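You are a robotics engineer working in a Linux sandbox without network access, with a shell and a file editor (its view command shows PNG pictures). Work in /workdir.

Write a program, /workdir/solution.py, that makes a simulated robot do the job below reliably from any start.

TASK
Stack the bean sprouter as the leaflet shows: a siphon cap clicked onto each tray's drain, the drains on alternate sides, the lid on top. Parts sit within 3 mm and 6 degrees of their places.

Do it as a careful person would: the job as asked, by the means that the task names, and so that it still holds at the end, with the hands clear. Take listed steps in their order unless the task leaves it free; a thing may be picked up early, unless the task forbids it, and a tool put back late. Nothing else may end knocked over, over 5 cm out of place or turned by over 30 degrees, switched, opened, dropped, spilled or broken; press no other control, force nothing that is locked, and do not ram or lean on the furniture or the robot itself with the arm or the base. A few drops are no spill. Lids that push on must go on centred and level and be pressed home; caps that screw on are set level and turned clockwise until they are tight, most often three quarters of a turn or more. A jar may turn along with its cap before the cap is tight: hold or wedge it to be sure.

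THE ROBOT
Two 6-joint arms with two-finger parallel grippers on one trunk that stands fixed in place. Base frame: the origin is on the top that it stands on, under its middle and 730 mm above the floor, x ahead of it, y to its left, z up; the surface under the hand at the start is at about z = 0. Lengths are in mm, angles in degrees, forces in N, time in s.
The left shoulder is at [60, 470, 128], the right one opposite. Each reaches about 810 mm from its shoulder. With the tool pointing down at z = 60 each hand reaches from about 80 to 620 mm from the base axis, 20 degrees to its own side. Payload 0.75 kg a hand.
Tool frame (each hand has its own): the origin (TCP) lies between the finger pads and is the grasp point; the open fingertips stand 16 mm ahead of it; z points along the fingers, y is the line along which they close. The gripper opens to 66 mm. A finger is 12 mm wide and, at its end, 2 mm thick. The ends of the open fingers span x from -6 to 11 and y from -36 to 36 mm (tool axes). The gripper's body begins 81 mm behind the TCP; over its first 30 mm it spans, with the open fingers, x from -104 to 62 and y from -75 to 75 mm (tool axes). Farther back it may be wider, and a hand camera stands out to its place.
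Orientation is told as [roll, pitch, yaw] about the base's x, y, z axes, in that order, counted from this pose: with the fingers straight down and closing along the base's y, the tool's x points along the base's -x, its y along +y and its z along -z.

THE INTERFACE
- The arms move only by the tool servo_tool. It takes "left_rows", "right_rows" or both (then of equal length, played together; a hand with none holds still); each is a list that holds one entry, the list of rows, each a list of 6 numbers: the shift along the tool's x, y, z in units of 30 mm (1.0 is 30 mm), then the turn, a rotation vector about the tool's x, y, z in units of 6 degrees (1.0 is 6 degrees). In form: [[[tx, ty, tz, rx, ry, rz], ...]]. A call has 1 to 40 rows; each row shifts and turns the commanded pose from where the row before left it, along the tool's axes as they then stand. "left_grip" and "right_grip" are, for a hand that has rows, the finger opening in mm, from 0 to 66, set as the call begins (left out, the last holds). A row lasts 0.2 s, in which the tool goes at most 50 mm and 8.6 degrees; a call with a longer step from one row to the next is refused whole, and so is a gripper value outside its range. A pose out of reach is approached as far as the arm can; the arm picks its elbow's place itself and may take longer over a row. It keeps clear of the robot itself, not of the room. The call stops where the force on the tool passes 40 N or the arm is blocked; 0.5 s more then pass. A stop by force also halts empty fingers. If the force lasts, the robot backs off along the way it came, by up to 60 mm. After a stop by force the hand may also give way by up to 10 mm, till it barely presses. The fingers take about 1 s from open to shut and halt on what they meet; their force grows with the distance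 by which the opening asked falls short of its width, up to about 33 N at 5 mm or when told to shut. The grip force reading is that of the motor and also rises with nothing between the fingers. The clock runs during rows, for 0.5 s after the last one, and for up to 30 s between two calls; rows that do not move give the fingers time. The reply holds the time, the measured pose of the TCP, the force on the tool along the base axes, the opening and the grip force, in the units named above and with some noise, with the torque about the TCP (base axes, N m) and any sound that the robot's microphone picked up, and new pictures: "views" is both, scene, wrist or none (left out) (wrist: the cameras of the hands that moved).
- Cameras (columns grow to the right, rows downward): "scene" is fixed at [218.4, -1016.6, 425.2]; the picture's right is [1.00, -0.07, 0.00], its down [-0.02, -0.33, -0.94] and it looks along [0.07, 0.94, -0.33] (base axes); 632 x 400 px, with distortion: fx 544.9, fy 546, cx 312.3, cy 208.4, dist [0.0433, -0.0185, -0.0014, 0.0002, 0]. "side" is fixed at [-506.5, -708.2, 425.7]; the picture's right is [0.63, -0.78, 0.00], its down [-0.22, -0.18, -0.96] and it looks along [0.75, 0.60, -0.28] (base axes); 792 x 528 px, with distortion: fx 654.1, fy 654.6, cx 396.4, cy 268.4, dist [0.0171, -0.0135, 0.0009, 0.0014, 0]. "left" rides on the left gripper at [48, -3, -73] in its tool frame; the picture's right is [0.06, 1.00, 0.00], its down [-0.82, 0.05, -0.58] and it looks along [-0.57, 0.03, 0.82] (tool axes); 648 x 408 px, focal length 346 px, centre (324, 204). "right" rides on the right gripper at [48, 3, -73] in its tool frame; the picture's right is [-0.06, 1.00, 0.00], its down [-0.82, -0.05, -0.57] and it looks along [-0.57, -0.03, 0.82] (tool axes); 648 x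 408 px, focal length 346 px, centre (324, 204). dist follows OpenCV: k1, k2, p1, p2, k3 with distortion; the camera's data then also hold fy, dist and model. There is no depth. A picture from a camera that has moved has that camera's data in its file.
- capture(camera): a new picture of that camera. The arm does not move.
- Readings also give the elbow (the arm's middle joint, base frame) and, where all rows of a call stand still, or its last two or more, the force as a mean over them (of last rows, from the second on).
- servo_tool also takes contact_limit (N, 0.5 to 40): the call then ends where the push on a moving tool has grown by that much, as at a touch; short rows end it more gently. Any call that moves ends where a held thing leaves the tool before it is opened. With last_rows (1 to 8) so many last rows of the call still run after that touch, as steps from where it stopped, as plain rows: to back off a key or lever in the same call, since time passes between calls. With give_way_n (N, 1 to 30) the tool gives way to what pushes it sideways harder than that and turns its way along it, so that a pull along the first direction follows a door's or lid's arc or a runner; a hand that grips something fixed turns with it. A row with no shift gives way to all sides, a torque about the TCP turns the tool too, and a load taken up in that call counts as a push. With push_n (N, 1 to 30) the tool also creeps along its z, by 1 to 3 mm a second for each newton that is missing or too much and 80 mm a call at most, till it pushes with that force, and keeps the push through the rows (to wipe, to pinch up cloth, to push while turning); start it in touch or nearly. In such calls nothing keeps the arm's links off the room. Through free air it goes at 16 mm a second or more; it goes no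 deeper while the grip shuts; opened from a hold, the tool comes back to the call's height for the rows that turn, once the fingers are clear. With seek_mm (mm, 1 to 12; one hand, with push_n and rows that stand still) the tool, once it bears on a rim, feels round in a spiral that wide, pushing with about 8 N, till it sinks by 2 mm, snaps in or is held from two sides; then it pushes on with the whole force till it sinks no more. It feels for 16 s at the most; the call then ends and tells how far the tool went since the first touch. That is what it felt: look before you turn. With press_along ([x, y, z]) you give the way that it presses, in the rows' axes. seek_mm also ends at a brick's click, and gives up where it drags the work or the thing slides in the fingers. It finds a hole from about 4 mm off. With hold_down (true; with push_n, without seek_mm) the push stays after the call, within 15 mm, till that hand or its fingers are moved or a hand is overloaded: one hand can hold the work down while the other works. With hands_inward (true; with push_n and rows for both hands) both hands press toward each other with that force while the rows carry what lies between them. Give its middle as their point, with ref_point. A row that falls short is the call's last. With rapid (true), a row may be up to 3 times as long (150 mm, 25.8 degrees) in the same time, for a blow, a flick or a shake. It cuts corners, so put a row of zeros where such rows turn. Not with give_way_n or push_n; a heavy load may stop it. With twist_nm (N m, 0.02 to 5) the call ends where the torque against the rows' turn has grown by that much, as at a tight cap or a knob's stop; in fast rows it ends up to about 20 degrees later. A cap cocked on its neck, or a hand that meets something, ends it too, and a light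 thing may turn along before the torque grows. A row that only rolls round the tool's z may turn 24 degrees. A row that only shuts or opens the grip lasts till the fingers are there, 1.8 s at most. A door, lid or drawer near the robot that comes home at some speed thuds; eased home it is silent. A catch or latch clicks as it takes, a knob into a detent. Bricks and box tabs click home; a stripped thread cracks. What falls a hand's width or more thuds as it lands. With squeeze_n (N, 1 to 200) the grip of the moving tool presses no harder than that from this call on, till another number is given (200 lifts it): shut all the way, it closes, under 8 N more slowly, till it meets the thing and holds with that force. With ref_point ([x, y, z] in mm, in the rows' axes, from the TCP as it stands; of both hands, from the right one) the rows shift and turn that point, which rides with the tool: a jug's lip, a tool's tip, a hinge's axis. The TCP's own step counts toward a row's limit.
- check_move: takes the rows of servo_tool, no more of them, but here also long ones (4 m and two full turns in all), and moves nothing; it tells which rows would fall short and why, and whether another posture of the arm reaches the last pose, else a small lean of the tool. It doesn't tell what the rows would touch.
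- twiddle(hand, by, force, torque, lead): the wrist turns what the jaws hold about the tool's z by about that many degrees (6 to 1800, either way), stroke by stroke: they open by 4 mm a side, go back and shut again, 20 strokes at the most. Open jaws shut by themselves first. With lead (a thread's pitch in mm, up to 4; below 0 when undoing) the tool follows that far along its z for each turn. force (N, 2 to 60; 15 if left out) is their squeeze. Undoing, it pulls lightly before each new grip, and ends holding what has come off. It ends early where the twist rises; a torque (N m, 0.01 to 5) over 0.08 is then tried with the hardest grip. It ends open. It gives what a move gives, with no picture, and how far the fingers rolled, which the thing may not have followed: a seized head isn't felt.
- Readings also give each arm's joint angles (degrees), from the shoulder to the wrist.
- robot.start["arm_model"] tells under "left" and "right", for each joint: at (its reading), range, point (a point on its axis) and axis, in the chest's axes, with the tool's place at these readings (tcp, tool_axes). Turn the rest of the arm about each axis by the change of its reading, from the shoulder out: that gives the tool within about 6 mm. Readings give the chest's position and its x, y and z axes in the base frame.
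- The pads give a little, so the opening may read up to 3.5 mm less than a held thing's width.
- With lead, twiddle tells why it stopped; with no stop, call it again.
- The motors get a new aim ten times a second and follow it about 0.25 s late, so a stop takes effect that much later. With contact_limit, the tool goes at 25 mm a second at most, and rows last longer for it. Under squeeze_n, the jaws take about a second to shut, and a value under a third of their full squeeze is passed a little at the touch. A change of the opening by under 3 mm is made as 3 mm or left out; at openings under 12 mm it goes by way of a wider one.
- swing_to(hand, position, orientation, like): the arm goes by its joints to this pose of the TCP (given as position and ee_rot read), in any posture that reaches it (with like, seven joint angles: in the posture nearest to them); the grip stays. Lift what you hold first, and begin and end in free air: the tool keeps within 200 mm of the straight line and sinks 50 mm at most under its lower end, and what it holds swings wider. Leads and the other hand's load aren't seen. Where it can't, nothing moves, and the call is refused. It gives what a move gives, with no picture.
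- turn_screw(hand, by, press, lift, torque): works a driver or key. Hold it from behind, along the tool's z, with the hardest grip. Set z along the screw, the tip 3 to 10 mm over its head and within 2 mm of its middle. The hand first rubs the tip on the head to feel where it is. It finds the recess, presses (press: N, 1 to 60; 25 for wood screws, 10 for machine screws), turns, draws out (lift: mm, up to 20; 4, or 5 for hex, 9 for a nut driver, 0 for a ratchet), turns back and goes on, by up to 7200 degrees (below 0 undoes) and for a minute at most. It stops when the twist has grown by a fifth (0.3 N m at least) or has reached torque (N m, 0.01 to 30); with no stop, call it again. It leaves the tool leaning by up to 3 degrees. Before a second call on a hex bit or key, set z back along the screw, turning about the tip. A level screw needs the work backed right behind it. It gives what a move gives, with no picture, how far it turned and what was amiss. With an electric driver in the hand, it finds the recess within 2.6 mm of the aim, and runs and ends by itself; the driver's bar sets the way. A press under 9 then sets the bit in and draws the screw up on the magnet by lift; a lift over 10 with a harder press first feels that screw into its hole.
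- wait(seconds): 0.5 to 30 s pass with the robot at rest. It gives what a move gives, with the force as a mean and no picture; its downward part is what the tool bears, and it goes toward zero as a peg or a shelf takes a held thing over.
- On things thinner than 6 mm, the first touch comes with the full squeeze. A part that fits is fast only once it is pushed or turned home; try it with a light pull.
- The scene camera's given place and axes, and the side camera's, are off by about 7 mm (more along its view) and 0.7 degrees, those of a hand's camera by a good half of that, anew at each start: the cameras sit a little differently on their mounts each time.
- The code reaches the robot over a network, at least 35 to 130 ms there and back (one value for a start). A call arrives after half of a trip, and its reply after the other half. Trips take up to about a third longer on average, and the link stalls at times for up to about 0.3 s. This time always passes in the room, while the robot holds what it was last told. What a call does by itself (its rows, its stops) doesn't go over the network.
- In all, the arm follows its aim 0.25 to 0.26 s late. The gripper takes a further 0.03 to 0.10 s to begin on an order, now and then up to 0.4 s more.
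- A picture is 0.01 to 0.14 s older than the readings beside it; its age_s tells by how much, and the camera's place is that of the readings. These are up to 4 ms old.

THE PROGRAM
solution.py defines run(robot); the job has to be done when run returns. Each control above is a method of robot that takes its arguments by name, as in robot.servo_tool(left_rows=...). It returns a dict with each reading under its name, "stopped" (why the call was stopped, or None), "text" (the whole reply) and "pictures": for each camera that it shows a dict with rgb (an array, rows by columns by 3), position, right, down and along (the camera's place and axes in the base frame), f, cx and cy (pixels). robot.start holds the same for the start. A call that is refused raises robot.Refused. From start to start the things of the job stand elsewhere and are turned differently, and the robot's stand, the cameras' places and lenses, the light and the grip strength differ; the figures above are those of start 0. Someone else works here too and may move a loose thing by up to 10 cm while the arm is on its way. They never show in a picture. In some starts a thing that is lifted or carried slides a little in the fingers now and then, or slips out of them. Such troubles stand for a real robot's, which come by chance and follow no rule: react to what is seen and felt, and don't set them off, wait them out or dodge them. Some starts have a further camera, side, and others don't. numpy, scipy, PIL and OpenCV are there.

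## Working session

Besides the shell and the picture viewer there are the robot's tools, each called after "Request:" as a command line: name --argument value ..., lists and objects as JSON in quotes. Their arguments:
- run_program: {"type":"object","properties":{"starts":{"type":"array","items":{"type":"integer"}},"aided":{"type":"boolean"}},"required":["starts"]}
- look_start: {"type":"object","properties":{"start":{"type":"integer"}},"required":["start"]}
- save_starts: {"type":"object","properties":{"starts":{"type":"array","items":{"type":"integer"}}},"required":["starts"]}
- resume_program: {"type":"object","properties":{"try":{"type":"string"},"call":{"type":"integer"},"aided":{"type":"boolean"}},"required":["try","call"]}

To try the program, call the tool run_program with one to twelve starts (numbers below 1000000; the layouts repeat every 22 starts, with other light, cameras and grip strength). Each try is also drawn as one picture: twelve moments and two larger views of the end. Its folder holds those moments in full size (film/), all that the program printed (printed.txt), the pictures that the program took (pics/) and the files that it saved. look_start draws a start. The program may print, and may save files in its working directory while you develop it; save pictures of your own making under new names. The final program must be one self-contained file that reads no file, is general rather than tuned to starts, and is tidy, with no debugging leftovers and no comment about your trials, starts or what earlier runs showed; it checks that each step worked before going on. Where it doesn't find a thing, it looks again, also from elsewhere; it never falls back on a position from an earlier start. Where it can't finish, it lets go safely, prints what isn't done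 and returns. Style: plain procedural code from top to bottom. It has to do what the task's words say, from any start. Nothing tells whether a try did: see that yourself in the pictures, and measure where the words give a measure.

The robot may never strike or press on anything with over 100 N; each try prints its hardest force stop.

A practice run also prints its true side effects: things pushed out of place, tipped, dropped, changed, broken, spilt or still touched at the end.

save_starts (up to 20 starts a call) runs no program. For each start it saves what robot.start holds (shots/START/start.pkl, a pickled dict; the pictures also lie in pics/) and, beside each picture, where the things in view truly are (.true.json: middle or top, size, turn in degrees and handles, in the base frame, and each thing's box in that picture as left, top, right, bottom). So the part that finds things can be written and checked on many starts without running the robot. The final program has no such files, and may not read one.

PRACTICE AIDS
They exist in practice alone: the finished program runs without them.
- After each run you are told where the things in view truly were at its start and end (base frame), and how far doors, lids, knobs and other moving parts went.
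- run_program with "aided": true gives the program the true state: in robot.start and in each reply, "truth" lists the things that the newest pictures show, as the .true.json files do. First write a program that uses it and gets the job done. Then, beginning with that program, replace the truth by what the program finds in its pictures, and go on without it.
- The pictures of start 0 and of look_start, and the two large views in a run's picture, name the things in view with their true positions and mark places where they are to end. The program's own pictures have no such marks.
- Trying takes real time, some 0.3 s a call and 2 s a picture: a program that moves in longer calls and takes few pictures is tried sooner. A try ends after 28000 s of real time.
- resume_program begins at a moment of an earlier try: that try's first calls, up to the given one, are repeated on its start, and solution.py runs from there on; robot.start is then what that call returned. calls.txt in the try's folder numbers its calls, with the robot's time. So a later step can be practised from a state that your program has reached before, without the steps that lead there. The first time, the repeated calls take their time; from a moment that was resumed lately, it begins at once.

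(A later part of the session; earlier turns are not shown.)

```bash
cd /workdir; cat src/p4_survey.py src/p4b_caps.py src/p5_move.py
```

```text
def map_of(views, kind, heights):
    maps = np.array([from_above(view, kind, heights) for view in views])
    return maps.sum(0) / (np.abs(maps).sum(0) + .5)


def in_picture(view, point, margin=0):
    seen = carry(inverse(camera_of(view)), point)
    place = project(view, seen)
    return 20 < seen[2] < 520 and (place > margin).all() and (place < 2 * view['centre'] - margin).all()


def good_fits(views, name, guess, spread, reaches=(24, 12, 6)):
    fits = [fit_outline(view, name, guess, spread, reaches) for view in views if in_picture(view, guess[:3, 3], -40)]
    return [fit for fit in fits if fit and fit['match'] > .5 and fit['whole'] > .3]


def merit(fit):
    return fit['whole'] * fit['match'] ** 2


def facing(pose, like):
    """A box's pose or the same turned half round, whichever is nearer to the other pose."""
    return pose if pose[:3, 0] @ like[:3, 0] > 0 else pose @ turn(2, 180)


# ---------------------------------------------------------------- calibration

SAG_USUAL = np.array([0, 0, -.3, .5, .5, 0])
SAG_SPREAD = np.array([.01, .3, .5, .7, .7, .01])


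def calibrate(fits):
    """Finds the joints' zero errors and sag, and the places of the things on the table, that suit all fits."""
    names = sorted({fit['name'] for fit in fits})
    spread = np.r_[np.tile(np.r_[np.full(6, 2.), SAG_SPREAD], 2), np.full(3 * len(names), 1e3)]
    for tolerance in (300, 100, 30, 12, 12, 12, 12):
        normal = np.diag(1 / spread ** 2)
        pull = np.concatenate([np.r_[arm[hand]['zero'], arm[hand]['sag'] - SAG_USUAL] for hand in HANDS])
        pull = np.r_[pull, np.zeros(3 * len(names))] / spread ** 2
        for fit in fits:
            hand, q = fit['view']['hand'], fit['view']['q']
            pose, points, axes = chain(hand, q + bend(hand, q))
            seen = pose @ arm[hand]['mount'] @ fit['seen']
            turned = seen[:3, :3]
            miss = to_steps(inverse(facing(where[fit['name']], seen)) @ seen)
            by_joint = np.hstack([np.radians(np.cross(axes, seen[:3, 3] - points)) @ turned, axes @ turned]).T
            slope = np.zeros((6, len(spread)))
            first, thing = 12 * HANDS.index(hand), 24 + 3 * names.index(fit['name'])
            slope[:, first:first + 12] = np.hstack([by_joint, by_joint * gravity(hand, q)])
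            slope[:3, thing:thing + 2], slope[5, thing + 2] = -turned[:2].T, -1
            noise = np.linalg.inv(fit['information'] + np.eye(6) / 400) + .1 ** 2 * by_joint @ by_joint.T
            weight = np.linalg.inv(noise)
            fit['misfit'] = miss @ weight @ miss
            weight /= 1 + fit['misfit'] / tolerance
            normal += slope.T @ weight @ slope
            pull += slope.T @ weight @ miss
        step = -np.linalg.solve(normal, pull)
        for hand, change in zip(HANDS, step[:24].reshape(2, 2, 6)):
            arm[hand].update(zero=arm[hand]['zero'] + change[0], sag=arm[hand]['sag'] + change[1])
        for name, (x, y, yaw) in zip(names, step[24:].reshape(-1, 3)):
            where[name] = shift(x, y, 0) @ where[name] @ turn(2, yaw)


def blank_out(evidence, pose, half_x, half_y):
    inside = (np.abs(carry(inverse(pose), GRID)[..., :2]) < [half_x, half_y]).all(2)
    return np.where(inside, -1, evidence).astype(np.float32)


def table_area(views):
    """Map with 1 on the table and 0 beside it."""
    bare = cv2.morphologyEx((map_of(views, 'table', (0,)) > .3).astype(np.uint8), cv2.MORPH_OPEN, np.ones((7, 7)))
    return cv2.fillConvexPoly(np.zeros(bare.shape, np.float32), cv2.convexHull(cv2.findNonZero(bare)), 1)


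def find_box(views, name, area, spread, z=0.):
    """Of the rectangles of a thing's colour at this height, the one that its outline suits best: score, pose and fits."""
    evidence = np.where(area > 0, map_of(views, name, (z + FLOOR, z + TOP[name] - 1)), -.5).astype(np.float32)
    best = .5, None, []
    for _ in range(3):
        guess = shift(0, 0, z) @ best_box(evidence, 75, 55)
        evidence = blank_out(evidence, guess, 75, 55)
        fits = good_fits(views, name, guess, spread, (45, 24, 12, 6) if spread[0] > 10 else (24, 12, 6))
        fits = [fit for fit in fits if abs(fit['pose'][2, 3] - z) < 4 * spread[2] and lean(fit['pose']) < 4 * spread[3]]
        score = sum(map(merit, fits))
        if score > best[0]:
            best = score, guess, fits
    return best


def sprout_side(views, name, pose):
    """How much more ragged the tray's floor is at its -x end, where the sprouts lie, than at its drain's end."""
    x, y = np.mgrid[22:58:4., -28:29:4.].reshape(2, -1)
    patch, votes = np.column_stack([x, y, np.full(len(x), 14.)]), []
    for view in views:
        camera = camera_of(view)
        eye, ends = carry(inverse(pose), camera[:3, 3]), []
        grey = np.log(image_of(view).mean(2) + 8)
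        ragged = np.abs(cv2.GaussianBlur(grey, (0, 0), .9) - cv2.GaussianBlur(grey, (0, 0), 2.5))
        for points in (patch * [-1, 1, 1], patch):
            at_rim = points + (eye - points) * (TOP[name] - 14) / (eye[2] - 14)
            places = project(view, carry(inverse(camera) @ pose, points))
            seen = (np.abs(at_rim[:, :2]) < [68, 48]).all(1) & (pixels(mask_of(view, 'open'), places)[0] > .9)
            if seen.mean() > .3 and eye[2] > 60 and np.linalg.norm(eye) < 480:
                ends.append(np.median(pixels(ragged, places)[0][seen]) + .003)
        if len(ends) == 2:
            votes.append(np.log(ends[0] / ends[1]))
    return float(np.sum(votes))


def note_rack(views, area):
    evidence = np.where(area > 0, map_of(views, 'rack', (9,)), -.5)
    for name in TOP:
        evidence = blank_out(evidence, where[name], 80, 60) if name in where else evidence
    where['rack'] = best_box(evidence, 70, 20)


def make_sense_of(views):
    """Calibrates both arms on the pictures and notes where the big things are."""
    for hand in HANDS:
        own = [view for view in views if view['hand'] == hand]
        arm[hand]['gain'] = balance(own)
        arm[hand]['mount'] = find_mount(own)
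    fits = []
    for names, spread in ((TRAYS, (20, 20, 15, 5, 5, 8)), (('dish', 'lid'), (8, 8, 4, 1.5, 1.5, 5))):
        area = table_area(views)
        for name in names:
            _, where[name], found = find_box(views, name, area, spread)
            fits += found
            if not found:
                del where[name]
        calibrate(fits)
    for _ in range(2):
        calibrate([fit for name in TOP if name in where for fit in good_fits(views, name, where[name], (8, 8, 6, 2, 2, 4))])
    for name in TRAYS:
        if name in where and sprout_side(views, name, where[name]) < 0:
            where[name] = where[name] @ turn(2, 180)
    pose = best_box(-map_of(views, 'table', (0,)), 210, 96.5)
    where['leaflet'] = facing(pose, turn(2, heading(pose[:3, 3]) - 90))
    note_rack(views, area)


def bare_share(view, pose, half_x, half_y, z):
    """The share of a rectangle in whose place the view shows bare table."""
    x, y = np.mgrid[-1:1:15j, -1:1:11j].reshape(2, -1)
    seen = carry(inverse(camera_of(view)) @ pose, np.column_stack([x * half_x, y * half_y, z + 0 * x]))
    bare = pixels(mask_of(view, 'table') * mask_of(view, 'open'), project(view, seen))[0]
    return np.mean(bare * (seen[:, 2] > 20) * (seen[:, 2] < 450))


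# ---------------------------------------------------------------- finding the caps

CAP_SPREAD = np.array([5., 5, 5, 15, 15, 15])


def cap_frame(place, axis):
    """A cap's pose from its middle and the way to its closed end; where it lies, y is level."""
    level_axis = unit(np.cross(UP, axis) + [0, 1e-3, 0])
    return from_axes(np.cross(level_axis, axis), level_axis, axis, place)


def red_patches(view, kind='cap'):
    """Each red patch's ray in the camera's frame and its area, both for a depth of 1."""
    mask = (mask_of(view, kind) * mask_of(view, 'open')).astype(np.uint8)
    _, _, stats, middles = cv2.connectedComponentsWithStats(mask)
    return [(np.r_[(middle + .5 - view['centre']) / view['f'], 1], area / view['f'] ** 2)
            for middle, area in zip(middles[1:], stats[1:, 4]) if area > 30]


def cap_fits(views, guess, reach=14, kind='cap'):
    """Fits of a cap's outline to the red patch that lies nearest to the guess in each view."""
    fits = []
    for view in views:
        camera = camera_of(view)
        seen = carry(inverse(camera), guess[:3, 3])
        ways = [ray * seen[2] - seen for ray, area in red_patches(view, kind) if 100 < area * seen[2] ** 2 < 1100]
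        way = min(ways, key=np.linalg.norm, default=None)
        if way is not None and np.linalg.norm(way) < reach:
            fits.append(fit_outline(view, kind, shift(*camera[:3, :3] @ way) @ guess, CAP_SPREAD, (6, 4)))
    return [fit for fit in fits if fit and fit['match'] > .5 and fit['whole'] > .35]


def blend(fits, guess, spread):
    """The pose that suits the guess and all fits, the cameras' places being a little unsure."""
    normal, pull = np.diag(1 / np.square(spread)), np.zeros(6)
    for fit in fits:
        noise = np.linalg.inv(fit['information'] / 4 + np.diag(.1 / CAP_SPREAD ** 2)) + np.diag([1, 1, 1, .2, .2, .2])
        normal, pull = normal + np.linalg.inv(noise), pull + np.linalg.solve(noise, to_steps(inverse(guess) @ fit['pose']))
    pose = guess @ from_steps(np.linalg.solve(normal, pull))
    return cap_frame(pose[:3, 3], pose[:3, 2])


def bore_vote(fit):
    """Above 0 if the end in sight bears out that the bore is at -z, below 0 if it is the other way round."""
    view, seen = fit['view'], fit['seen']
    facing_us = -seen[:3, 2] @ unit(seen[:3, 3])
    end, red = np.sign(facing_us) * CAP_LENGTH / 2, image_of(view)[..., 0]
    rim, middle = (pixels(red, project(view, carry(seen, np.vstack([ring(r, r, r, end) for r in radii]))))
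                   for radii in ((7,), (1, 2, 3)))
    dark = np.log((np.percentile(rim, 30) + 5) / (np.percentile(middle, 20) + 5))
    return float(np.clip(.4 - 5 * dark, -2, 1) * np.sign(facing_us) * max(abs(facing_us) - .3, 0) ** 2 * 800 / seen[2, 3])


def fit_cap(views, place):
    """A cap's pose near this place and how sure it is which end is which; None if no cap is there."""
    views = sorted((v for v in views if in_picture(v, place)), key=lambda v: np.linalg.norm(camera_of(v)[:3, 3] - place))[:6]
    best, found = .35, None
    for axis in [turn(2, yaw)[:3, 0] for yaw in range(0, 180, 30)] + [UP]:
        pose = cap_frame(place, axis)
        for _ in range(2):
            fits = cap_fits(views, pose)
            pose = blend(fits, pose, 3 * CAP_SPREAD)
        score = sum(fit['whole'] * np.exp(-np.sum((fit['pose'][:3, 2] - pose[:3, 2]) ** 2) / .05) for fit in fits)
        if score > best:
            best, found = score, (pose, sum(bore_vote(fit) for fit in fits))
    if found and found[1] < 0:
        return cap_frame(found[0][:3, 3], -found[0][:3, 2]), -found[1]
    return found


def resting_place(eye, way):
    """Where a cap that is seen in this direction would lie: in a tray or on the table."""
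    for name in sorted((name for name in TOP if name in where), key=lambda name: -where[name][2, 3]):
        place = eye + way * (where[name][2, 3] + FLOOR + CAP_RADIUS - eye[2]) / way[2]
        if (np.abs(carry(inverse(where[name]), place)[:2]) < [75, 55]).all():
            return place
    return eye + way * (CAP_RADIUS - eye[2]) / way[2]


def red_places(views):
    """Places where the views show something red of a cap's size, the most often seen first."""
    places, leaflet = [], as_boxes([(where['leaflet'], *solid) for solid in solids('leaflet')])
    for view in views:
        camera = camera_of(view)
        for ray, area in red_patches(view):
            eye, way = camera[:3, 3], camera[:3, :3] @ ray
            place = resting_place(eye, way)
            depth = (place - eye) @ camera[:3, 2]
            if (0 < depth < 500 and 60 < area * depth ** 2 < 1100 and place[0] < 640 and place[1] > -595
                    and distances(np.linspace(eye, place, 30), leaflet).min() > 0):
                places.append(place)
    places, found = np.reshape(places, (-1, 3)), []
    while len(places):
        near = np.linalg.norm(places[:, None] - places, axis=2) < 13
        group = near[near.sum(1).argmax()]
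        found.append(np.median(places[group], 0))
        places = places[~group]
    return found


# ---------------------------------------------------------------- moving and looking

PAD = shift(3, 0, 10)


def park(hand):
    return shift(270, -470 * SIDE[hand], 250) @ DOWN


def check(hand, stopped):
    if stopped:
        raise Retry('the %s arm was stopped: %s' % (hand, stopped))


def go(hand, pose, speed=30.):
    path = find_way(hand, pose)
    if path is None:
        raise Retry('the %s hand has no free way' % hand)
    check(hand, follow(hand, path, speed))
    learn_lead(hand)


def slide(hand, pose, grip=None):
    """Moves the tool slowly on a straight line."""
    check(hand, follow(hand, line(hand, tool(hand), pose, 6.), 8., grip))


def raised(pose, height):
    return shift(0, 0, height) @ pose


def shoulder_turn(hand, q, depth):
    """The turn of the shoulder that lowers the tool by so much."""
    pose, points, axes = chain(hand, q)
    return np.degrees(-depth / np.cross(axes[1], pose[:3, 3] - points[1])[2]) * np.eye(6)[1]


def over(hand, pose, height):
    """The pose from which the shoulder alone brings the tool down to the given one."""
    q = solve(hand, pose)
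    return forward(hand, q - shoulder_turn(hand, q, height))


def lower(hand, z, pushes=3):
    """Lowers the tool to this height by the shoulder alone: while the other joints rest, it keeps its line."""
    state, q = arm[hand], motors(hand)
    command = solve(hand, state['command'])
    state['sense'][1] = 1
    command[1] = q[1] + lead(hand, q, state['sense'])[1] - .3
    for _ in range(pushes):
        depth = tool(hand)[2, 3] - z
        if depth < .7:
            break
        step = shoulder_turn(hand, q, depth)
        check(hand, send(hand, [forward(hand, command + step * share) for share in (.25, .5, .75, 1, 1)]))
        command = command + step


def bear_down(hand, force):
    """Adds to the joints' commands what it takes for the fingertips to push straight down harder by this force."""
    pose, points, axes = chain(hand, motors(hand))
    torque = -force * np.cross(axes, carry(pose @ PAD, [0, 0, 6]) - points)[:, 2] / 1000
    command = solve(hand, arm[hand]['command'])
    return send(hand, [forward(hand, command + share * torque / STIFFNESS) for share in (.33, .67, 1)])


def look(hand):
    """Takes a picture. A big thing in whose place it shows bare table is noted as lost."""
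    view = view_of(hand, robot.capture(camera=hand))
    for name in where:
        size = (60, 11, 8) if name == 'rack' else (65, 45, .7 * TOP[name]) if name in TOP else None
        known = name in lost + stack[:-1] + [arm[holder]['load'] for holder in HANDS]
        if size and not known and bare_share(view, where[name], *size) > .1:
            lost.append(name)
    return view


def viewpoints(hand, target, slants, distance, boxes, aim=20):
    """Poses with room round them from which the hand's camera sees the target, each with its bearing and slant."""
    shape = np.vstack([hand_points(66), load_points(hand)])
    for slant in slants:
        for bearing in range(0, 360, 15):
            pose = view_pose(hand, target, bearing, slant, distance, aim)
            q = solve(hand, pose)
            if in_range(q) > 4 and clearance(hand, [q], boxes, shape) > 22:
                yield pose, bearing, slant


def travel(hand, pose):
    """The longest way that a joint has to turn to get there."""
    return np.abs(solve(hand, pose) - joints(hand)).max()


def pinch(place, bearing, tilt):
    """Tool pose with the pads at the place. The fingers close across the bearing and point along it by the tilt."""
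    return shift(*place) @ turn(2, bearing) @ turn(1, -tilt) @ DOWN @ inverse(PAD)


def room_for(hand, pose, width, boxes, height=35):
    """The room that the hand has on its way straight down to a pose; a joint's degree to spare counts as 2 mm."""
    shape = hand_points(width)
    heights = carry(pose, shape)[:, 2]
    path = [solve(hand, raised(pose, z)) for z in (0, height / 3, height)]
    spare = 2 * min(in_range(q) for q in path)
    if heights.min() < 1 or spare < 0:
        return -1
    return min(clearance(hand, path, boxes, shape, table=False), heights[-len(BODY_POINTS):].min(), spare)


# ---------------------------------------------------------------- choosing grasps

def seat(name, lower_pose):
    return lower_pose @ shift(0, 0, TOP[BELOW[name]] - FOOT)


def plan_carry(hand, name, seats):
    """Score, grasp and seat of the best way to take a tray by a long wall, or the lid by its knob, to one of the seats."""
    best = (-99, None, None)
    boxes = obstacles(hand, without=[name], other_at=park(OTHER[hand]))
    for place in [(0, 0, 20)] if name == 'lid' else [(0, -53.5, 32), (0, 53.5, 32)]:
        for bearing in (0, 180):
            for tilt in (0, -10, 10, -20, 20, -30, 30):
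                grasp = pinch(place, bearing, tilt)
                start = where[name] @ grasp
                room = min(room_for(hand, start, 34, boxes, 60), room_for(hand, raised(start, 45), 66, boxes, 0))
                for pose in seats if room > 4 else ():
                    least = min(room, room_for(hand, pose @ grasp, 26, boxes))
                    way = np.abs(solve(hand, start) - solve(hand, pose @ grasp)).max()
                    score = min(least, 26) - abs(tilt) / 4 - way / 40
                    if least > 4 and score > best[0]:
                        best = score, grasp, pose
    return best


def posture(pose):
    """1 for a cap that stands on its mouth, -1 for one on its closed end, 0 for one that lies."""
    return int(pose[2, 2] / .85)


def cap_grasps(name, tilts, boxes, hand='right'):
    """Room, opening, tool pose and the cap's pose, with its y along the jaws, for each grasp; the roomiest first."""
    pose, grasps = where[name], []
    if posture(pose):
        sides = [(bearing, 18) for bearing in range(0, 360, 30)]
    else:
        sides = [(heading(pose[:3, 2]) + turned, size) for turned, size in ((0, 18), (180, 18), (90, 23), (270, 23))]
    for bearing, size in sides:
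        cap = shift(*pose[:3, 3]) @ turn(2, bearing) @ turn(1, 90 - 90 * posture(pose)) if posture(pose) else pose
        for tilt in tilts:
            tips = 6 * np.cos(np.radians(tilt)) + 5 * abs(np.sin(np.radians(tilt)))
            place = pose[:3, 3] + (5.5 * UP if posture(pose) else 2 * (size == 18) * pose[:3, 2] + (tips - 6) * UP)
            for higher in (0, 3):
                grasp = pinch(place + higher * UP, bearing, tilt)
                room, width = max((min(room_for(hand, grasp, size + 2 * gap, boxes), gap), size + 2 * gap)
                                  for gap in (13, 7, 4))
                if room > 0:
                    grasps.append((room - 2 * higher - (size - 18) / 2 - abs(tilt) / 30, width, grasp, cap))
                if room > 5:
                    break
    return sorted(grasps, key=lambda grasp: -grasp[0])


def free_spots(near, boxes):
    """Places on the table with room round them, the nearest first."""
    spots = np.array([(x, y, 9.) for x in range(130, 480, 30) for y in range(-530, -40, 30)])
    spots = spots[distances(spots, boxes) > 32]
    return spots[np.argsort(np.linalg.norm(spots - near, axis=1))]


def plan_standing(name, boxes):
    """Opening, grasp, cap pose and goal of a move that stands a lying cap on its mouth; None if there is none."""
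    if posture(where[name]):
        return None
    for room, width, grasp, cap in cap_grasps(name, (45, 50, -45), boxes):
        held = inverse(grasp) @ cap
        if room < 5 or carry(shift(0, 0, CAP_LENGTH / 2) @ inverse(held), hand_points(width))[:, 2].min() < 3:
            continue
        for x, y, _ in free_spots(cap[:3, 3], boxes):
            if max(room_for('right', pinch((x, y, 17), bearing, 0), 44, boxes) for bearing in (0, 90, 270)) > 15:
                goals = [shift(x, y, CAP_LENGTH / 2) @ turn(2, spin) for spin in range(0, 360, 30)]
                rooms = [min(room_for('right', goal @ inverse(held), 36, boxes), 18) for goal in goals]
                if max(rooms) > 9:
                    ways = [np.abs(solve('right', goal @ inverse(held)) - solve('right', grasp)).max() for goal in goals]
                    return width, grasp, cap, goals[np.argmax(rooms - np.divide(ways, 50))]
    return None


def plan_laying(name, boxes, hand='right'):
    """The same for a move that lays a cap where, and in such a way that, it can be stood up."""
    tilts = (45, -45) if posture(where[name]) else (0, 15, -15, 30, -30)
    for _, width, grasp, cap in cap_grasps(name, tilts, boxes, hand)[:8]:
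        held = inverse(grasp) @ cap
        for spot in free_spots(cap[:3, 3], boxes):
            for yaw in range(0, 360, 30):
                if min(room_for('right', pinch(spot + 2 * UP, yaw + off, 45), 44, boxes) for off in (-12, 12)) > 13:
                    for spin in (0, 180):
                        goal = cap_frame(spot, -turn(2, yaw)[:3, 0]) @ turn(2, spin)
                        if room_for(hand, goal @ inverse(held), 36, boxes) > 10:
                            return width, grasp, cap, goal
    return None


def plan_fitting(name, tray, boxes):
    """The same for the move that takes a standing cap to a tray's drain."""
    best, plan = 3, None
    drain = where[tray] @ shift(*DRAIN)
    for tilt in (0, 10, -10, 20, -20, 30):
        for room, width, grasp, cap in cap_grasps(name, [tilt], boxes)[:1]:
            for spin in range(0, 360, 15):
                goal = drain @ turn(2, spin)
                tool_pose = goal @ shift(0, 0, -5) @ inverse(cap) @ grasp
                score = min(room_for('right', tool_pose, 28, boxes, 72), 2 * room, 18) - abs(tilt) / 5
                if score > best:
                    best, plan = score, (width, grasp, cap, goal)
    return plan
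```

```bash
cd /workdir; cat src/p6_steps.py
```

```text
# ---------------------------------------------------------------- looking for things

SURVEY = [(380, -390, -20, 15, 360), (370, -420, -90, 20, 350), (190, -390, -120, 25, 340), (260, -200, -90, 20, 330),
          (400, -120, 10, 15, 330), (300, -30, 20, 30, 360), (330, -180, 45, 25, 360), (230, 0, 90, 30, 350),
          (240, -10, 150, 25, 330), (160, -160, 180, 20, 340), (310, -370, 130, 10, 330)]


def views_from(hand, poses):
    """Pictures from those of the poses to which there is a free way."""
    views = []
    for pose in poses:
        if find_way(hand, pose):
            go(hand, pose)
            views.append(look(hand))
    go(hand, park(hand))
    return views


def sweep(hand, turned=0):
    """Pictures of this hand's half of the table."""
    side = SIDE[hand]
    return views_from(hand, [view_pose(hand, (x, y * side, 20), bearing * side + turned, slant, distance)
                             for x, y, bearing, slant, distance in SURVEY])


def views_round(hand, place):
    """Pictures of a place from three sides."""
    poses = [pose for pose, _, _ in viewpoints(hand, place, (15, 30), 340, obstacles(hand), 12)]
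    chosen = sorted(poses, key=lambda pose: travel(hand, pose))[:1]
    while 0 < len(chosen) < 3:
        chosen.append(max(poses, key=lambda pose: min(np.linalg.norm(pose - other) for other in chosen)))
    return views_from(hand, chosen)


def look_at(hand, target, slants, distance, cost=lambda bearing, slant: 0):
    """A picture of the target from the viewpoint that is best for the cost and the way to it."""
    options = [(cost(bearing, slant) + travel(hand, pose), pose)
               for pose, bearing, slant in viewpoints(hand, target, slants, distance, obstacles(hand))]
    if not options:
        raise Retry('the %s hand has no room to look' % hand)
    go(hand, min(options, key=lambda option: option[0])[1])
    return look(hand)


def nearer_hand(place):
    return 'left' if place[1] > 0 else 'right'


def loose_caps():
    return [name for name in where if name.startswith('cap')]


def tidy(pose):
    """A cap's pose with a small lean taken for a fault of the eye."""
    axis = pose[:3, 2]
    return cap_frame(pose[:3, 3], posture(pose) * UP if posture(pose) else unit(axis * [1, 1, abs(axis[2]) > .17]))


def note_caps(views):
    """Notes the caps in the views that are not known yet. True if all are known then."""
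    for place in red_places(views):
        names = [name for name in ('cap0', 'cap1', 'cap2') if name not in where]
        known = [where[name][:3, 3] for name in loose_caps()] + [carry(where[name], DRAIN) for name in capped]
        if len(known) < 3 and all(np.linalg.norm((place - other)[:2]) > 15 for other in known):
            found = fit_cap(views, place)
            if found and all(np.linalg.norm(found[0][:3, 3] - other) > 15 for other in known):
                where[names[0]] = tidy(found[0])
    return len(loose_caps()) + len(capped) >= 3


def move_stack(pose):
    """Notes a new place for the stack, from the pose of its top part."""
    change = level(pose, 0) @ inverse(level(where[stack[-1]], 0))
    for name in stack:
        where[name] = change @ where[name]


def note_box(views, name):
    """Notes a tray's, the dish's or the lid's new pose, on the table or on the stack. True if the views show it."""
    old = where[name]
    area = (np.linalg.norm(GRID[..., :2] - old[:2, 3], axis=2) < 260).astype(np.float32)
    for other in ('dish', 'lid'):
        area = blank_out(area, where[other], 75, 55) if name in ('dish', 'lid') and other != name else area
    heights = [old[2, 3]] if name in stack else [0, 15, where[stack[-1]][2, 3] + TOP[stack[-1]]]
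    score, _, fits = max((find_box(views, name, area, (20, 20, 8, 8, 8, 10), z) for z in heights), key=lambda f: f[0])
    if not fits:
        return False
    pose = facing(max(fits, key=merit)['pose'], old)
    if name in TRAYS and name not in capped and sprout_side(views, name, pose) < 0:
        pose = pose @ turn(2, 180)
    note('found', name, pose[:3, 3], heading(pose[:3, 0]), lean(pose), score)
    if name in stack:
        move_stack(pose)
    else:
        where[name] = level(pose, 0) if lean(pose) < 4 and pose[2, 3] < 6 else pose
    return True


def find_again(name):
    """Looks for a lost thing round its last place, then all over the table."""
    place = where[name][:3, 3]
    hand, views = nearer_hand(place - [0, 60 * name.startswith('cap'), 0]), []
    if name.startswith('cap'):
        del where[name]
    for stage in range(3):
        views += views_round(hand, place + 10 * UP) if stage == 0 else sweep(hand if stage == 1 else OTHER[hand])
        if name == 'rack':
            return note_rack(views, np.linalg.norm(GRID - place, axis=2) < 200)
        if note_box(views, name) if name in TOP else note_caps(views):
            return None
    if name in TOP:
        raise GiveUp('the %s is nowhere to be seen' % name)
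    return None


def miss(name):
    """Gives the present step up, as a thing is not where it should be."""
    lost.append(name)
    raise Retry('%s is not where it was' % name)


def expect_nothing_moved():
    if lost:
        raise Retry('%s has moved' % lost[0])


def survey(_):
    views = []
    for turned in (0, 15):
        views += sweep('left', turned) + sweep('right', turned)
        where.clear()
        make_sense_of(views)
        missing = [name for name in TOP if name not in where]
        if not missing and note_caps(views):
            break
    lost.clear()
    if missing:
        raise GiveUp('not found: ' + ', '.join(missing))


# ---------------------------------------------------------------- taking and letting go

def holds(hand):
    size = arm[hand]['size']
    return max(size - 4, .6) < opening(hand) < size + 2.5


def take(hand, name, grasp, width, size, pose):
    """Goes down from just above the grasp, shuts the fingers and lifts; pose is the thing's."""
    check(hand, settle(hand, raised(grasp, 22), 1.5, 3))
    slide(hand, raised(grasp, 2), width)
    check(hand, settle(hand, grasp, 1.2, 3))
    set_grip(hand, 0)
    arm[hand].update(size=size, width=width)
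    note('grip', name, opening(hand), to_steps(inverse(grasp) @ tool(hand))[:3])
    if not holds(hand):
        miss(name)
    where[name] = pose
    arm[hand].update(load=name, held=inverse(tool(hand)) @ pose)
    slide(hand, raised(tool(hand), 25))


def let_go(hand, width, height=40):
    where[arm[hand]['load']] = tool(hand) @ arm[hand]['held']
    arm[hand]['load'] = None
    set_grip(hand, width)
    slide(hand, raised(tool(hand), height))


def put_down(hand, goal):
    """Sets the load down from just above its goal."""
    name, pose = arm[hand]['load'], goal @ inverse(arm[hand]['held'])
    slide(hand, raised(pose, 4))
    check(hand, settle(hand, raised(pose, -1), 1.2, 3))
    let_go(hand, min(arm[hand]['width'], opening(hand) + 18), 35)
    where[name] = shift(*where[name][:2, 3] - goal[:2, 3], 0) @ goal


def clear_hand(hand):
    """Puts back what the hand holds, or notes it as lost where it fell, and parks the hand."""
    state, name = arm[hand], arm[hand]['load']
    if name:
        set_grip(hand, 0)
        if holds(hand):
            go(hand, raised(where[name], 30) @ inverse(state['held']), 20.)
            put_down(hand, where[name])
        else:
            where[name], state['load'] = level(tool(hand) @ state['held'], 0), None
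            lost.append(name)
    if np.linalg.norm(tool(hand)[:3, 3] - park(hand)[:3, 3]) > 25:
        if state['grip'] == 0 and opening(hand) > .6:
            set_grip(hand, min(opening(hand) + 14, 66))
        go(hand, park(hand))
    if state['grip'] < 66:
        set_grip(hand, 66)


# ---------------------------------------------------------------- trays and lid

def seats_of(name):
    """A tray's drain has to be on the other side than the one below. The first goes the way round that suits all."""
    pose = seat(name, where[BELOW[name]])
    if name != 'green':
        return [pose @ turn(2, 180)] + [pose] * (name == 'lid')

    def ease(first):
        layers = [shift(0, 0, 40 * k) @ first @ turn(2, 180 * k) for k in range(3)]
        scores = [plan_carry(nearer_hand(where[tray][:3, 3]), tray, [layer])[0] for tray, layer in zip(TRAYS, layers)]
        return sum(scores) + 2 * min(scores)

    return [max((pose, pose @ turn(2, 180)), key=ease)]


def take_box(name):
    """Picks a tray or the lid up. Gives the hand and the seat."""
    hand = nearer_hand(where[name][:3, 3])
    seats = seats_of(name)
    if plan_carry(hand, name, seats)[1] is None:
        hand = OTHER[hand]
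    view = look_at(hand, where[name][:3, 3] + 20 * UP, (15, 30), 280)
    fit = fit_outline(view, name, where[name], (15, 15, 4, 1.5, 1.5, 8), (45, 24, 12, 6))
    if not fit or fit['match'] < .5:
        miss(name)
    note('look', name, to_steps(inverse(where[name]) @ fit['pose']), round(fit['match'], 2), round(fit['whole'], 2), sprout_side([view], name, fit['pose']))
    where[name] = fit['pose']
    expect_nothing_moved()
    _, grasp, goal = plan_carry(hand, name, seats)
    if grasp is None:
        raise Retry('no grasp takes the %s to its seat' % name)
    go(hand, raised(where[name] @ grasp, 45))
    fit = fit_outline(look(hand), name, where[name], (8, 8, 2, 1, 1, 4), (20, 10, 6))
    note('above', fit and (to_steps(inverse(where[name]) @ fit['pose']), round(fit['match'], 2), round(fit['whole'], 2)))
    if not fit or fit['match'] < .4 or np.linalg.norm(fit['pose'][:3, 3] - where[name][:3, 3]) > 9:
        miss(name)
    expect_nothing_moved()
    take(hand, name, where[name] @ grasp, 40 if name == 'lid' else 34, 16 if name == 'lid' else 3, where[name])
    return hand, goal


def watch_pose(eye, name, holder):
    """Where the idle hand goes to see the other one, whose tool is at the holder's pose, set a part on the stack."""
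    lower_pose = where[BELOW[name]]
    target = lower_pose[:3, 3] + 40 * UP

    def cost(viewpoint):
        pose, bearing, slant = viewpoint
        askew = abs((bearing - heading(lower_pose[:3, 0]) + 90) % 180 - 90)
        return (abs(askew - 20) / 2 + abs(wrap(bearing - heading(holder[:3, 3] - target))) / 6 + abs(slant - 45) / 2
                + max(0, 15 - in_range(solve(eye, pose))))

    options = list(viewpoints(eye, target, (35, 45, 55), 290, obstacles(eye, other_at=holder), 23))
    if not options:
        raise Retry('the %s hand has no room to watch' % eye)
    return min(options, key=cost)[0]


def wiggle(hand, goal, radius):
    """Takes the load round its goal in a spiral."""
    share = np.linspace(0, 1, 33)[1:]
    sizes = radius * np.minimum(1, np.minimum(2 * share, 6 * (1 - share)))
    path = [goal @ shift(size * np.cos(angle), size * np.sin(angle), 0) @ turn(2, .3 * size * np.sin(angle * 5 / 3))
            for size, angle in zip(sizes, 6 * np.pi * share)]
    check(hand, follow(hand, [solve(hand, pose @ inverse(arm[hand]['held'])) for pose in path], 2.))


def gap(goal, pose):
    """How far the highest corner stands above its seat."""
    return carry(inverse(goal) @ pose, ring(75, 55, 5, 0, 2))[:, 2].max()


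def watch(hand):
    """The pose of this hand's load as the other hand's camera sees it."""
    state = arm[hand]
    fit = fit_outline(look(OTHER[hand]), state['load'], tool(hand) @ state['held'], (6, 6, 6, 3, 3, 3), (40, 24, 12, 6))
    if not fit or fit['match'] < .4:
        raise Retry('the %s is not seen in the hand' % state['load'])
    state['held'] = inverse(tool(hand)) @ fit['pose']
    note('  watch', to_steps(inverse(DEV['goal']) @ fit['pose']), round(fit['match'], 2), 'gap %.1f' % gap(DEV['goal'], fit['pose']))
    return fit['pose']


def stack_up(name):
    """Sets a tray or the lid on the stack, while the other hand's camera guides it and checks its seat."""
    hand, goal = take_box(name)
    eye, below, state = OTHER[hand], BELOW[name], arm[hand]
    go(eye, watch_pose(eye, name, goal @ inverse(state['held'])))
    DEV['tag'] = 'ref ' + name
    fit = fit_outline(look(eye), below, where[below], (8, 8, 4, .5, .5, 5))
    DEV['tag'] = 'set ' + name
    if not fit or fit['match'] < .5:
        miss(below)
    note('ref', to_steps(inverse(where[below]) @ fit['pose']), round(fit['match'], 2), round(fit['whole'], 2))
    goal = DEV['goal'] = facing(seat(name, fit['pose']), goal)
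    move_stack(fit['pose'])
    go(hand, raised(goal, 32) @ inverse(state['held']))
    watch(hand)
    for rounds in (3, 6):
        check(hand, settle(hand, over(hand, raised(goal, FOOT) @ inverse(state['held']), 6), .8, rounds))
        watch(hand)
    expect_nothing_moved()
    lower(hand, (goal @ inverse(state['held']))[2, 3] - 1)
    for radius in (3, 5, None):
        if gap(goal, watch(hand)) < 3:
            break
        if radius is None:
            raise Retry('the %s does not go into its seat' % name)
        wiggle(hand, raised(goal, -1), radius)
    let_go(hand, 40 if name == 'lid' else 26)
    DEV['tag'] = 'after ' + name
    fit = fit_outline(look(eye), name, where[name], (4, 4, 4, 2, 2, 3), (12, 6))
    DEV['tag'] = ''
    if not fit or fit['match'] < .4 or gap(goal, fit['pose']) > 3.5:
        miss(name)
    note('after', to_steps(inverse(goal) @ fit['pose']), round(fit['match'], 2), 'gap %.1f' % gap(goal, fit['pose']))
    where[name] = facing(seat(name, where[below]), goal)
    stack.append(name)
    move_stack(fit['pose'])


# ---------------------------------------------------------------- caps

def inspect_cap(hand, name):
    """Looks at a cap's end from close by, to be sure of its place and of where its mouth is."""
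    pose = where[name]
    view = look_at(hand, pose[:3, 3], (25, 40, 52), 200,
                   lambda bearing, slant: -600 * min(abs((turn(2, bearing) @ turn(1, -slant))[:3, 2] @ pose[:3, 2]), .8))
    fits = cap_fits([view], pose)
    if not fits:
        miss(name)
    seen, vote = blend(fits, pose, (3, 3, 3, 4, 4, 4)), bore_vote(fits[0])
    note('inspect', name, pose[:3, 3], to_steps(inverse(pose) @ seen), 'vote %.2f' % vote, round(fits[0]['match'], 2))
    where[name] = tidy(cap_frame(seen[:3, 3], seen[:3, 2] * (1 if vote > 0 else -1)))
    expect_nothing_moved()


def take_cap(hand, name, width, grasp, cap):
    set_grip(hand, width)
    go(hand, raised(grasp, 35))
    fits = cap_fits([look(hand)], cap)
    seen = blend(fits, cap, (3, 3, 3, 5, 5, 5))
    note('above cap', seen[:3, 3] - cap[:3, 3], 'axis %.0f' % lean(inverse(cap) @ seen), fits and ('vote %.2f' % bore_vote(fits[0]), round(fits[0]['match'], 2)))
    if not fits or lean(inverse(cap) @ seen) > 12 or bore_vote(fits[0]) < -.5:
        miss(name)
    expect_nothing_moved()
    move = shift(*seen[:3, 3] - cap[:3, 3])
    take(hand, name, move @ grasp, width, 23 if abs(grasp[:3, 1] @ cap[:3, 2]) > .7 else 18, move @ cap)


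def see_held_cap(hand, kind='cap'):
    """A picture from the hand, by which the cap's pose between the fingers is brought up to date."""
    state, view = arm[hand], look(hand)
    fit = fit_outline(view, kind, tool_of(view) @ state['held'], (3, .5, 3, 1, 8, 1), (24, 12, 6, 4))
    note('  in hand', fit and (to_steps(inverse(state['held']) @ state['mount'] @ fit['seen']), round(fit['match'], 2), round(fit['whole'], 2)))
    if not holds(hand):
        raise Retry('the cap has left the fingers')
    if fit and fit['match'] > .5:
        state['held'] = state['mount'] @ fit['seen']
    return view


def move_cap(hand, name, width, grasp, cap, goal):
    take_cap(hand, name, width, grasp, cap)
    go(hand, raised(goal, 30) @ inverse(arm[hand]['held']), 20.)
    DEV['tag'] = 'put'
    see_held_cap(hand)
    DEV['tag'] = ''
    expect_nothing_moved()
    put_down(hand, goal)
    where[name] = tidy(where[name])


def see_drain(view, tray):
    """Notes the stack's place from a picture that shows a part of the top tray, and gives the top of its drain."""
    fit = fit_outline(view, tray, where[tray], (8, 8, 2, .5, .5, 3), (40, 20, 10, 6))
    note('  tray', fit and (to_steps(inverse(where[tray]) @ fit['pose']), round(fit['match'], 2), round(fit['whole'], 2)))
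    if not fit or fit['match'] < .4:
        miss(tray)
    move_stack(fit['pose'])
    return carry(fit['pose'], DRAIN)


def slip_on(tray, goal):
    """Slips the held cap over the drain, which goal is the top of, and lets go."""
    state = arm['right']
    mouth = shift(0, 0, -CAP_LENGTH / 2)
    DEV['tag'] = 'lifted'
    see_held_cap('right')
    go('right', raised(goal, 55) @ inverse(state['held'] @ mouth))
    for aside in ((0, 0), (0, 0), (1.5, 0), (-1.5, 0), (0, 1.5), (0, -1.5)):
        DEV['tag'] = 'hover ' + tray
        goal[:3, 3] = see_drain(see_held_cap('right', 'cap over ' + tray), tray)
        DEV['tag'] = 'slip ' + tray
        expect_nothing_moved()
        pose = goal @ shift(*aside, 0) @ inverse(state['held'] @ mouth)
        slide('right', raised(pose, 10))
        check('right', settle('right', over('right', pose, 6), .7, 8))
        note('  aim', (tool('right') @ state['held'] @ mouth)[:3, 3] - goal[:3, 3], cap_truth(tray))
        lower('right', pose[2, 3] - 9, 2)
        note('  low', (tool('right') @ state['held'] @ mouth)[:3, 3] - goal[:3, 3], cap_truth(tray))
        see_held_cap('right', 'cap over ' + tray)
        off = (tool('right') @ state['held'] @ mouth)[:3, 3] - goal[:3, 3]
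        note('  off', off)
        if off[2] < -5 and np.linalg.norm(off[:2]) < 5:
            name = state['load']
            let_go('right', 28, 50)
            del where[name]
            return capped.append(tray)
        slide('right', raised(pose, 55))
    raise Retry('the cap does not go over the drain')


def bring_cap(tray):
    """Gets a loose cap to stand on its mouth, takes it from above and slips it over the tray's drain."""
    if not loose_caps() and not note_caps(sweep('right', 15) + sweep('left', 15)):
        raise GiveUp('no loose cap is to be seen')

    def ease(name):
        grasps = cap_grasps(name, [0, 20, -20], obstacles('right', without=[name]))
        in_tray = any(np.linalg.norm((where[name] - where[other])[:2, 3]) < 55 for other in TRAYS)
        return (grasps[0][0] if grasps else -20) + 100 * in_tray + 10 * posture(where[name])

    name = max(loose_caps(), key=ease)
    inspect_cap('right', name)
    for _ in range(4):
        boxes = obstacles('right', without=[name])
        plan = posture(where[name]) == 1 and plan_fitting(name, tray, boxes)
        if plan:
            take_cap('right', name, *plan[:3])
            return slip_on(tray, plan[3])
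        plan = plan_standing(name, boxes) or plan_laying(name, boxes)
        if not plan:
            break
        move_cap('right', name, *plan)
    raise Retry('there is no way to take the cap')


def press_cap(tray):
    """Presses the cap on the drain home with the shut fingertips."""
    boxes = obstacles('right')
    tips = shift(0, 0, -6)
    poses = [pinch(carry(where[tray], DRAIN) + 12 * UP, bearing, tilt) @ tips
             for bearing in range(0, 360, 15) for tilt in (0, 15, -15)]
    pose = max(poses, key=lambda pose: min(room_for('right', pose, 0, boxes, 55), 15) - travel('right', pose) / 5)
    go('right', raised(pose, 45))
    DEV['tag'] = 'press ' + tray
    view = look('right')
    drain = see_drain(view, tray)
    fits = cap_fits([view], shift(*drain - 2 * UP), 8, 'cap over ' + tray)
    note('  on drain', fits and (fits[0]['pose'][:3, 3] - drain, lean(fits[0]['pose']), round(fits[0]['match'], 2)), cap_truth(tray))
    if not fits:
        capped.remove(tray)
        name = next(name for name in ('cap0', 'cap1', 'cap2') if name not in where)
        where[name] = shift(*drain)
        miss(name)
    pose = shift(*drain + 12 * UP - carry(pose @ inverse(tips) @ PAD, [0, 0, 0])) @ pose
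    slide('right', raised(pose, 10), 0)
    check('right', settle('right', raised(pose, 6), 1., 4))
    lower('right', pose[2, 3] - 5, 1)
    for depth in range(8):
        if 'snap' in ' '.join(sounds) or bear_down('right', 4):
            break
    note('  pressed', depth, (tool('right') - pose)[:3, 3], set(sounds), reading['right_contact_force'], reading['stopped'], cap_truth(tray))
    slide('right', raised(pose, 45))
    look('right')
    DEV['tag'] = ''
    if 'snap' not in ' '.join(sounds):
        raise Retry('the cap has not clicked')


def fit_siphon(tray):
    if tray not in capped:
        sounds.clear()
        bring_cap(tray)
    press_cap(tray)


# ---------------------------------------------------------------- the job

def persist(step, name, tries=8):
    """Does a step, and begins it anew, with empty hands and all lost things found, when it goes wrong."""
    for _ in range(tries):
        try:
            for hand in sorted(HANDS, key=lambda hand: arm[hand]['load'] is not None):
                clear_hand(hand)
            while lost:
                if lost[0] in where:
                    find_again(lost[0])
                lost[:] = [other for other in lost if other != lost[0]]
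            return step(name)
        except Retry as trouble:
            print('Trying again: %s.' % trouble)
    raise GiveUp('it went wrong %d times' % tries)


def run(given):
    global robot
    robot = given
    begin_arms()
    steps = [('find the parts', survey, None)]
    for tray in TRAYS:
        steps += [('stack the %s tray' % tray, stack_up, tray), ('click a cap into the %s tray' % tray, fit_siphon, tray)]
    steps += [('put the lid on', stack_up, 'lid'), ('clear the hands', lambda _: None, None)]
    for done, (_, step, name) in enumerate(steps):
        try:
            note('==', _)
            persist(step, name)
        except GiveUp as reason:
            print('Giving up: %s. Not done: %s.' % (reason, '; '.join(words for words, _, _ in steps[done:])))
            return
    print('The sprouter is stacked.')
```

```bash
cd /workdir; cat src/dev.py src/x_slip.py tools/mk.sh tools/data.py tools/show.py tools/calls.py
```

```text
# ---- development wrapper
import pickle, time, os, sys, traceback
LOG=[]; DEV={'tag':''}
np.set_printoptions(suppress=True,precision=1,linewidth=170,legacy='1.25')
class Logged:
    def __init__(s,r): s.r=r; s.start=r.start; s.Refused=r.Refused; LOG.append(dict(name='start',args={},r=r.start,tag=''))
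    def __getattr__(s,name):
        def call(**a):
            r=getattr(s.r,name)(**a)
            LOG.append(dict(name=name,args=a,r=r,tag=DEV['tag'],cmd={h:arm[h].get('command') for h in HANDS},where=dict(where),arm={h:dict(arm[h]) for h in HANDS},state=(list(stack),list(capped),list(lost))))
            if r.get('truth'): DEV['truth']=r['truth']
            if r.get('stopped') or r.get('heard'): note('!!',(r.get('stopped') or '')[:90],r.get('heard',''))
            return r
        return call
def truth(name): return [t for t in DEV['truth'] or [] if name in t['name']]
def cap_truth(tray):
    t=truth(tray); c=truth('siphon')
    if not t or not c: return ''
    d=carry(shift(*t[0]['centre'])@turn(2,t[0]['yaw']),[45,0,2]); c=min(c,key=lambda c:np.linalg.norm(c['centre']-d))
    return 'T%s t%d'%(c['centre']-d+[0,0,-11.5],c['tilt'])
def start_number(): return int(os.getcwd().split('start')[-1].split('_')[0])
NOTES=[]
def note(*a): NOTES.append(" ".join(" ".join(str(x) for x in (len(LOG)-1,)+a).replace("array(","").replace("(","").replace(")","").replace(",","").split()))
_print=print
def print(*a): note('>>',*a); _print(len(LOG)-1,*a)
_run=run
def run(r):
    DEV['truth']=r.start.get('truth')
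    try: _run(Logged(r))
    except Exception: note(traceback.format_exc()); raise
    finally:
        pickle.dump(LOG,open('log.pkl','wb')); open('notes.txt','w').write('\n'.join(NOTES)+'\n')
def restore(run,k):
    e=pickle.load(open('/workdir/runs/%s/log.pkl'%run,'rb'))[k]; where.update(e['where']); reading.update(e['r']); stack[:],capped[:],lost[:]=e['state']
    for h in HANDS:
        arm[h].update(e['arm'][h])
        if e['r'].get('stopped') and h+'_rows' in e['args']: arm[h].update(command=forward(h,motors(h)),bias=np.zeros(6))

def slip_on(tray, goal):
    state = arm['right']; h='right'; rng=np.random.default_rng(start_number())
    mouth = shift(0, 0, -CAP_LENGTH / 2)
    see_held_cap('right')
    go('right', raised(goal, 55) @ inverse(state['held'] @ mouth))
    for k in range(24):
        goal[:3, 3] = see_drain(see_held_cap('right', 'cap over ' + tray), tray)
        pose = goal @ shift(*rng.normal(0,.8,2), 0) @ inverse(state['held'] @ mouth)
        slide('right', raised(pose, 10))
        check('right', settle('right', over('right', pose, 6), .8, 5))
        off=lambda:(tool('right') @ state['held'] @ mouth)[:3, 3] - goal[:3, 3]
        a=off(); t0=cap_truth(tray); zs=[]; S=k%3
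        if S==0:
            lower(h,pose[2,3]-6,1); zs.append(off()[2])
            for i in range(4):
                if off()[2]<-6: break
                bear_down(h,4); zs.append(off()[2])
        if S==1:
            lower(h,pose[2,3]-6,1); zs.append(off()[2])
            for rad in (1.5,3):
                if off()[2]<-5: break
                wiggle(h,raised(pose,-7)@state['held'],rad); zs.append(off()[2])
        if S==2:
            share=np.linspace(0,1,25)[1:]
            path=[solve(h,shift(1.5*np.cos(a_)*min(1,4*(1-s)),1.5*np.sin(a_)*min(1,4*(1-s)),2-11*s)@pose) for s,a_ in zip(share,6*np.pi*share)]
            follow(h,path,2.); zs.append(off()[2])
        note('RES',S,a[:2],t0,np.array(zs),cap_truth(tray),reading['right_contact_force'][2])
        slide('right', raised(pose, 55))
    raise GiveUp('end')
cd /workdir; python3 tools/build.py p1_arm p2_plan p3_vision p4_survey p4b_caps p5_move p6_steps "$@" dev; python3 -c "import solution"
import sys,glob,pickle,time; sys.path.insert(0,'/workdir/tools')
import numpy as np, cv2
from build import load
from mont import mont
np.set_printoptions(suppress=True,precision=2,linewidth=170)
cv2.setNumThreads(1)
def logs(st): return pickle.load(open(sorted(glob.glob(f'/workdir/runs/009_start{st}/log.pkl')+glob.glob(f'/workdir/runs/01[01]_start{st}/log.pkl'))[0],'rb'))
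def views_of(S,L,tag):
    V=[]
    for e in L:
        if e['tag']!=tag: continue
        S.reading.update(e['r'])
        for h in e['r']['pictures']:
            if len(e['args'][h+'_rows'][0])==40 and np.abs(e['args'][h+'_rows'][0][-1]).max()>1e-6: continue
            V.append(S.view_of(h,e['r']))
    return V
def true_poses(S,L):
    out={}; k=0; T=[]
    for e in L:
        for t in e['r'].get('truth',[]):
            if not any(u['name']==t['name'] and np.allclose(u['centre'],t['centre'],atol=3) for u in T): T.append(t)
    for t in T:
        for n in ('dish','green','yellow','orange','lid','rack','leaflet'):
            if n in t['name']: out[n]=S.shift(*t['centre'][:2],0)@S.turn(2,t['yaw']+(90 if n=='rack' else 0))
        if 'siphon' in t['name']: out['cap%d'%k]=t; k+=1
    return out
def bgr(S,v): return np.clip(S.image_of(v),0,255).astype(np.uint8)[...,::-1].copy()
ALL=['p1_arm','p2_plan','p3_vision','p4_survey','p4b_caps','p5_move','p6_steps']
def openlog(run): return pickle.load(open(glob.glob('/workdir/runs/%s/log.pkl'%run)[0],'rb'))
def fresh():
    S=load(ALL); S.note=lambda *a:None; S.DEV={}; return S
def at(S,L,k):
    """restore state at call k; gives the view if it is a capture"""
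    e=L[k]; S.where.clear(); S.where.update(e['where']); S.stack[:],S.capped[:],S.lost[:]=e['state']
    for h in S.HANDS: S.arm[h].update(e['arm'][h])
    j=k
    while L[j]['name']=='capture': j-=1
    S.reading.update(L[j]['r'])
    if e['name']=='capture': return S.view_of(e['args']['camera'],e['r'])
import sys,glob,pickle; sys.path.insert(0,'/workdir/tools')
from data import *
# show.py cols width run:k run:k ...
out=[]; cols,w=int(sys.argv[1]),int(sys.argv[2]); C={}
for a in sys.argv[3:]:
    run,ks=a.split(':')
    if run not in C: C[run]=pickle.load(open(glob.glob('/workdir/runs/%s/log.pkl'%run)[0],'rb'))
    for k in ks.split(','):
        im=list(C[run][int(k)]['r']['pictures'].values())[0]['rgb'][...,::-1].copy(); im=cv2.resize(im,(w,w*408//648),interpolation=cv2.INTER_AREA if w<648 else cv2.INTER_CUBIC); cv2.putText(im,run+':'+k,(5,16),0,.5,(255,255,255),2); cv2.putText(im,run+':'+k,(5,16),0,.5,(0,0,0),1); out.append(im)
while len(out)%cols: out.append(out[0]*0)
cv2.imwrite('/workdir/tmp/a.png',np.vstack([np.hstack(out[i:i+cols]) for i in range(0,len(out),cols)]))
import sys,glob,pickle; sys.path.insert(0,'/workdir/tools')
from data import *
S=load(['p1_arm']); L=pickle.load(open(glob.glob('/workdir/runs/%s/log.pkl'%sys.argv[1])[0],'rb')); np.set_printoptions(precision=0)
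names=sys.argv[4:]
for k in range(int(sys.argv[2]),min(int(sys.argv[3]),len(L))):
    e=L[k]; r=e['r']; t=' '.join('%s%s y%d t%d'%(n,np.array(x['centre']),x['yaw'],x['tilt']) for n in names for x in r.get('truth',[]) if n in x['name'])
    if e['name']=='capture': print(k,'cap',e['args']['camera'],e['tag'],t); continue
    h='left' if 'left_rows' in e['args'] else 'right'; q=np.delete(r[h+'_joint angles'],2)
    print(k,h[0],len(e['args'][h+'_rows'][0]),np.array(r[h+'_position']),q,'cmd',S.solve(h,e['cmd'][h]),'g%.1f'%r[h+'_grip_width'],np.array(r[h+'_contact_force']),t,(r['stopped'] or '')[:60])
```

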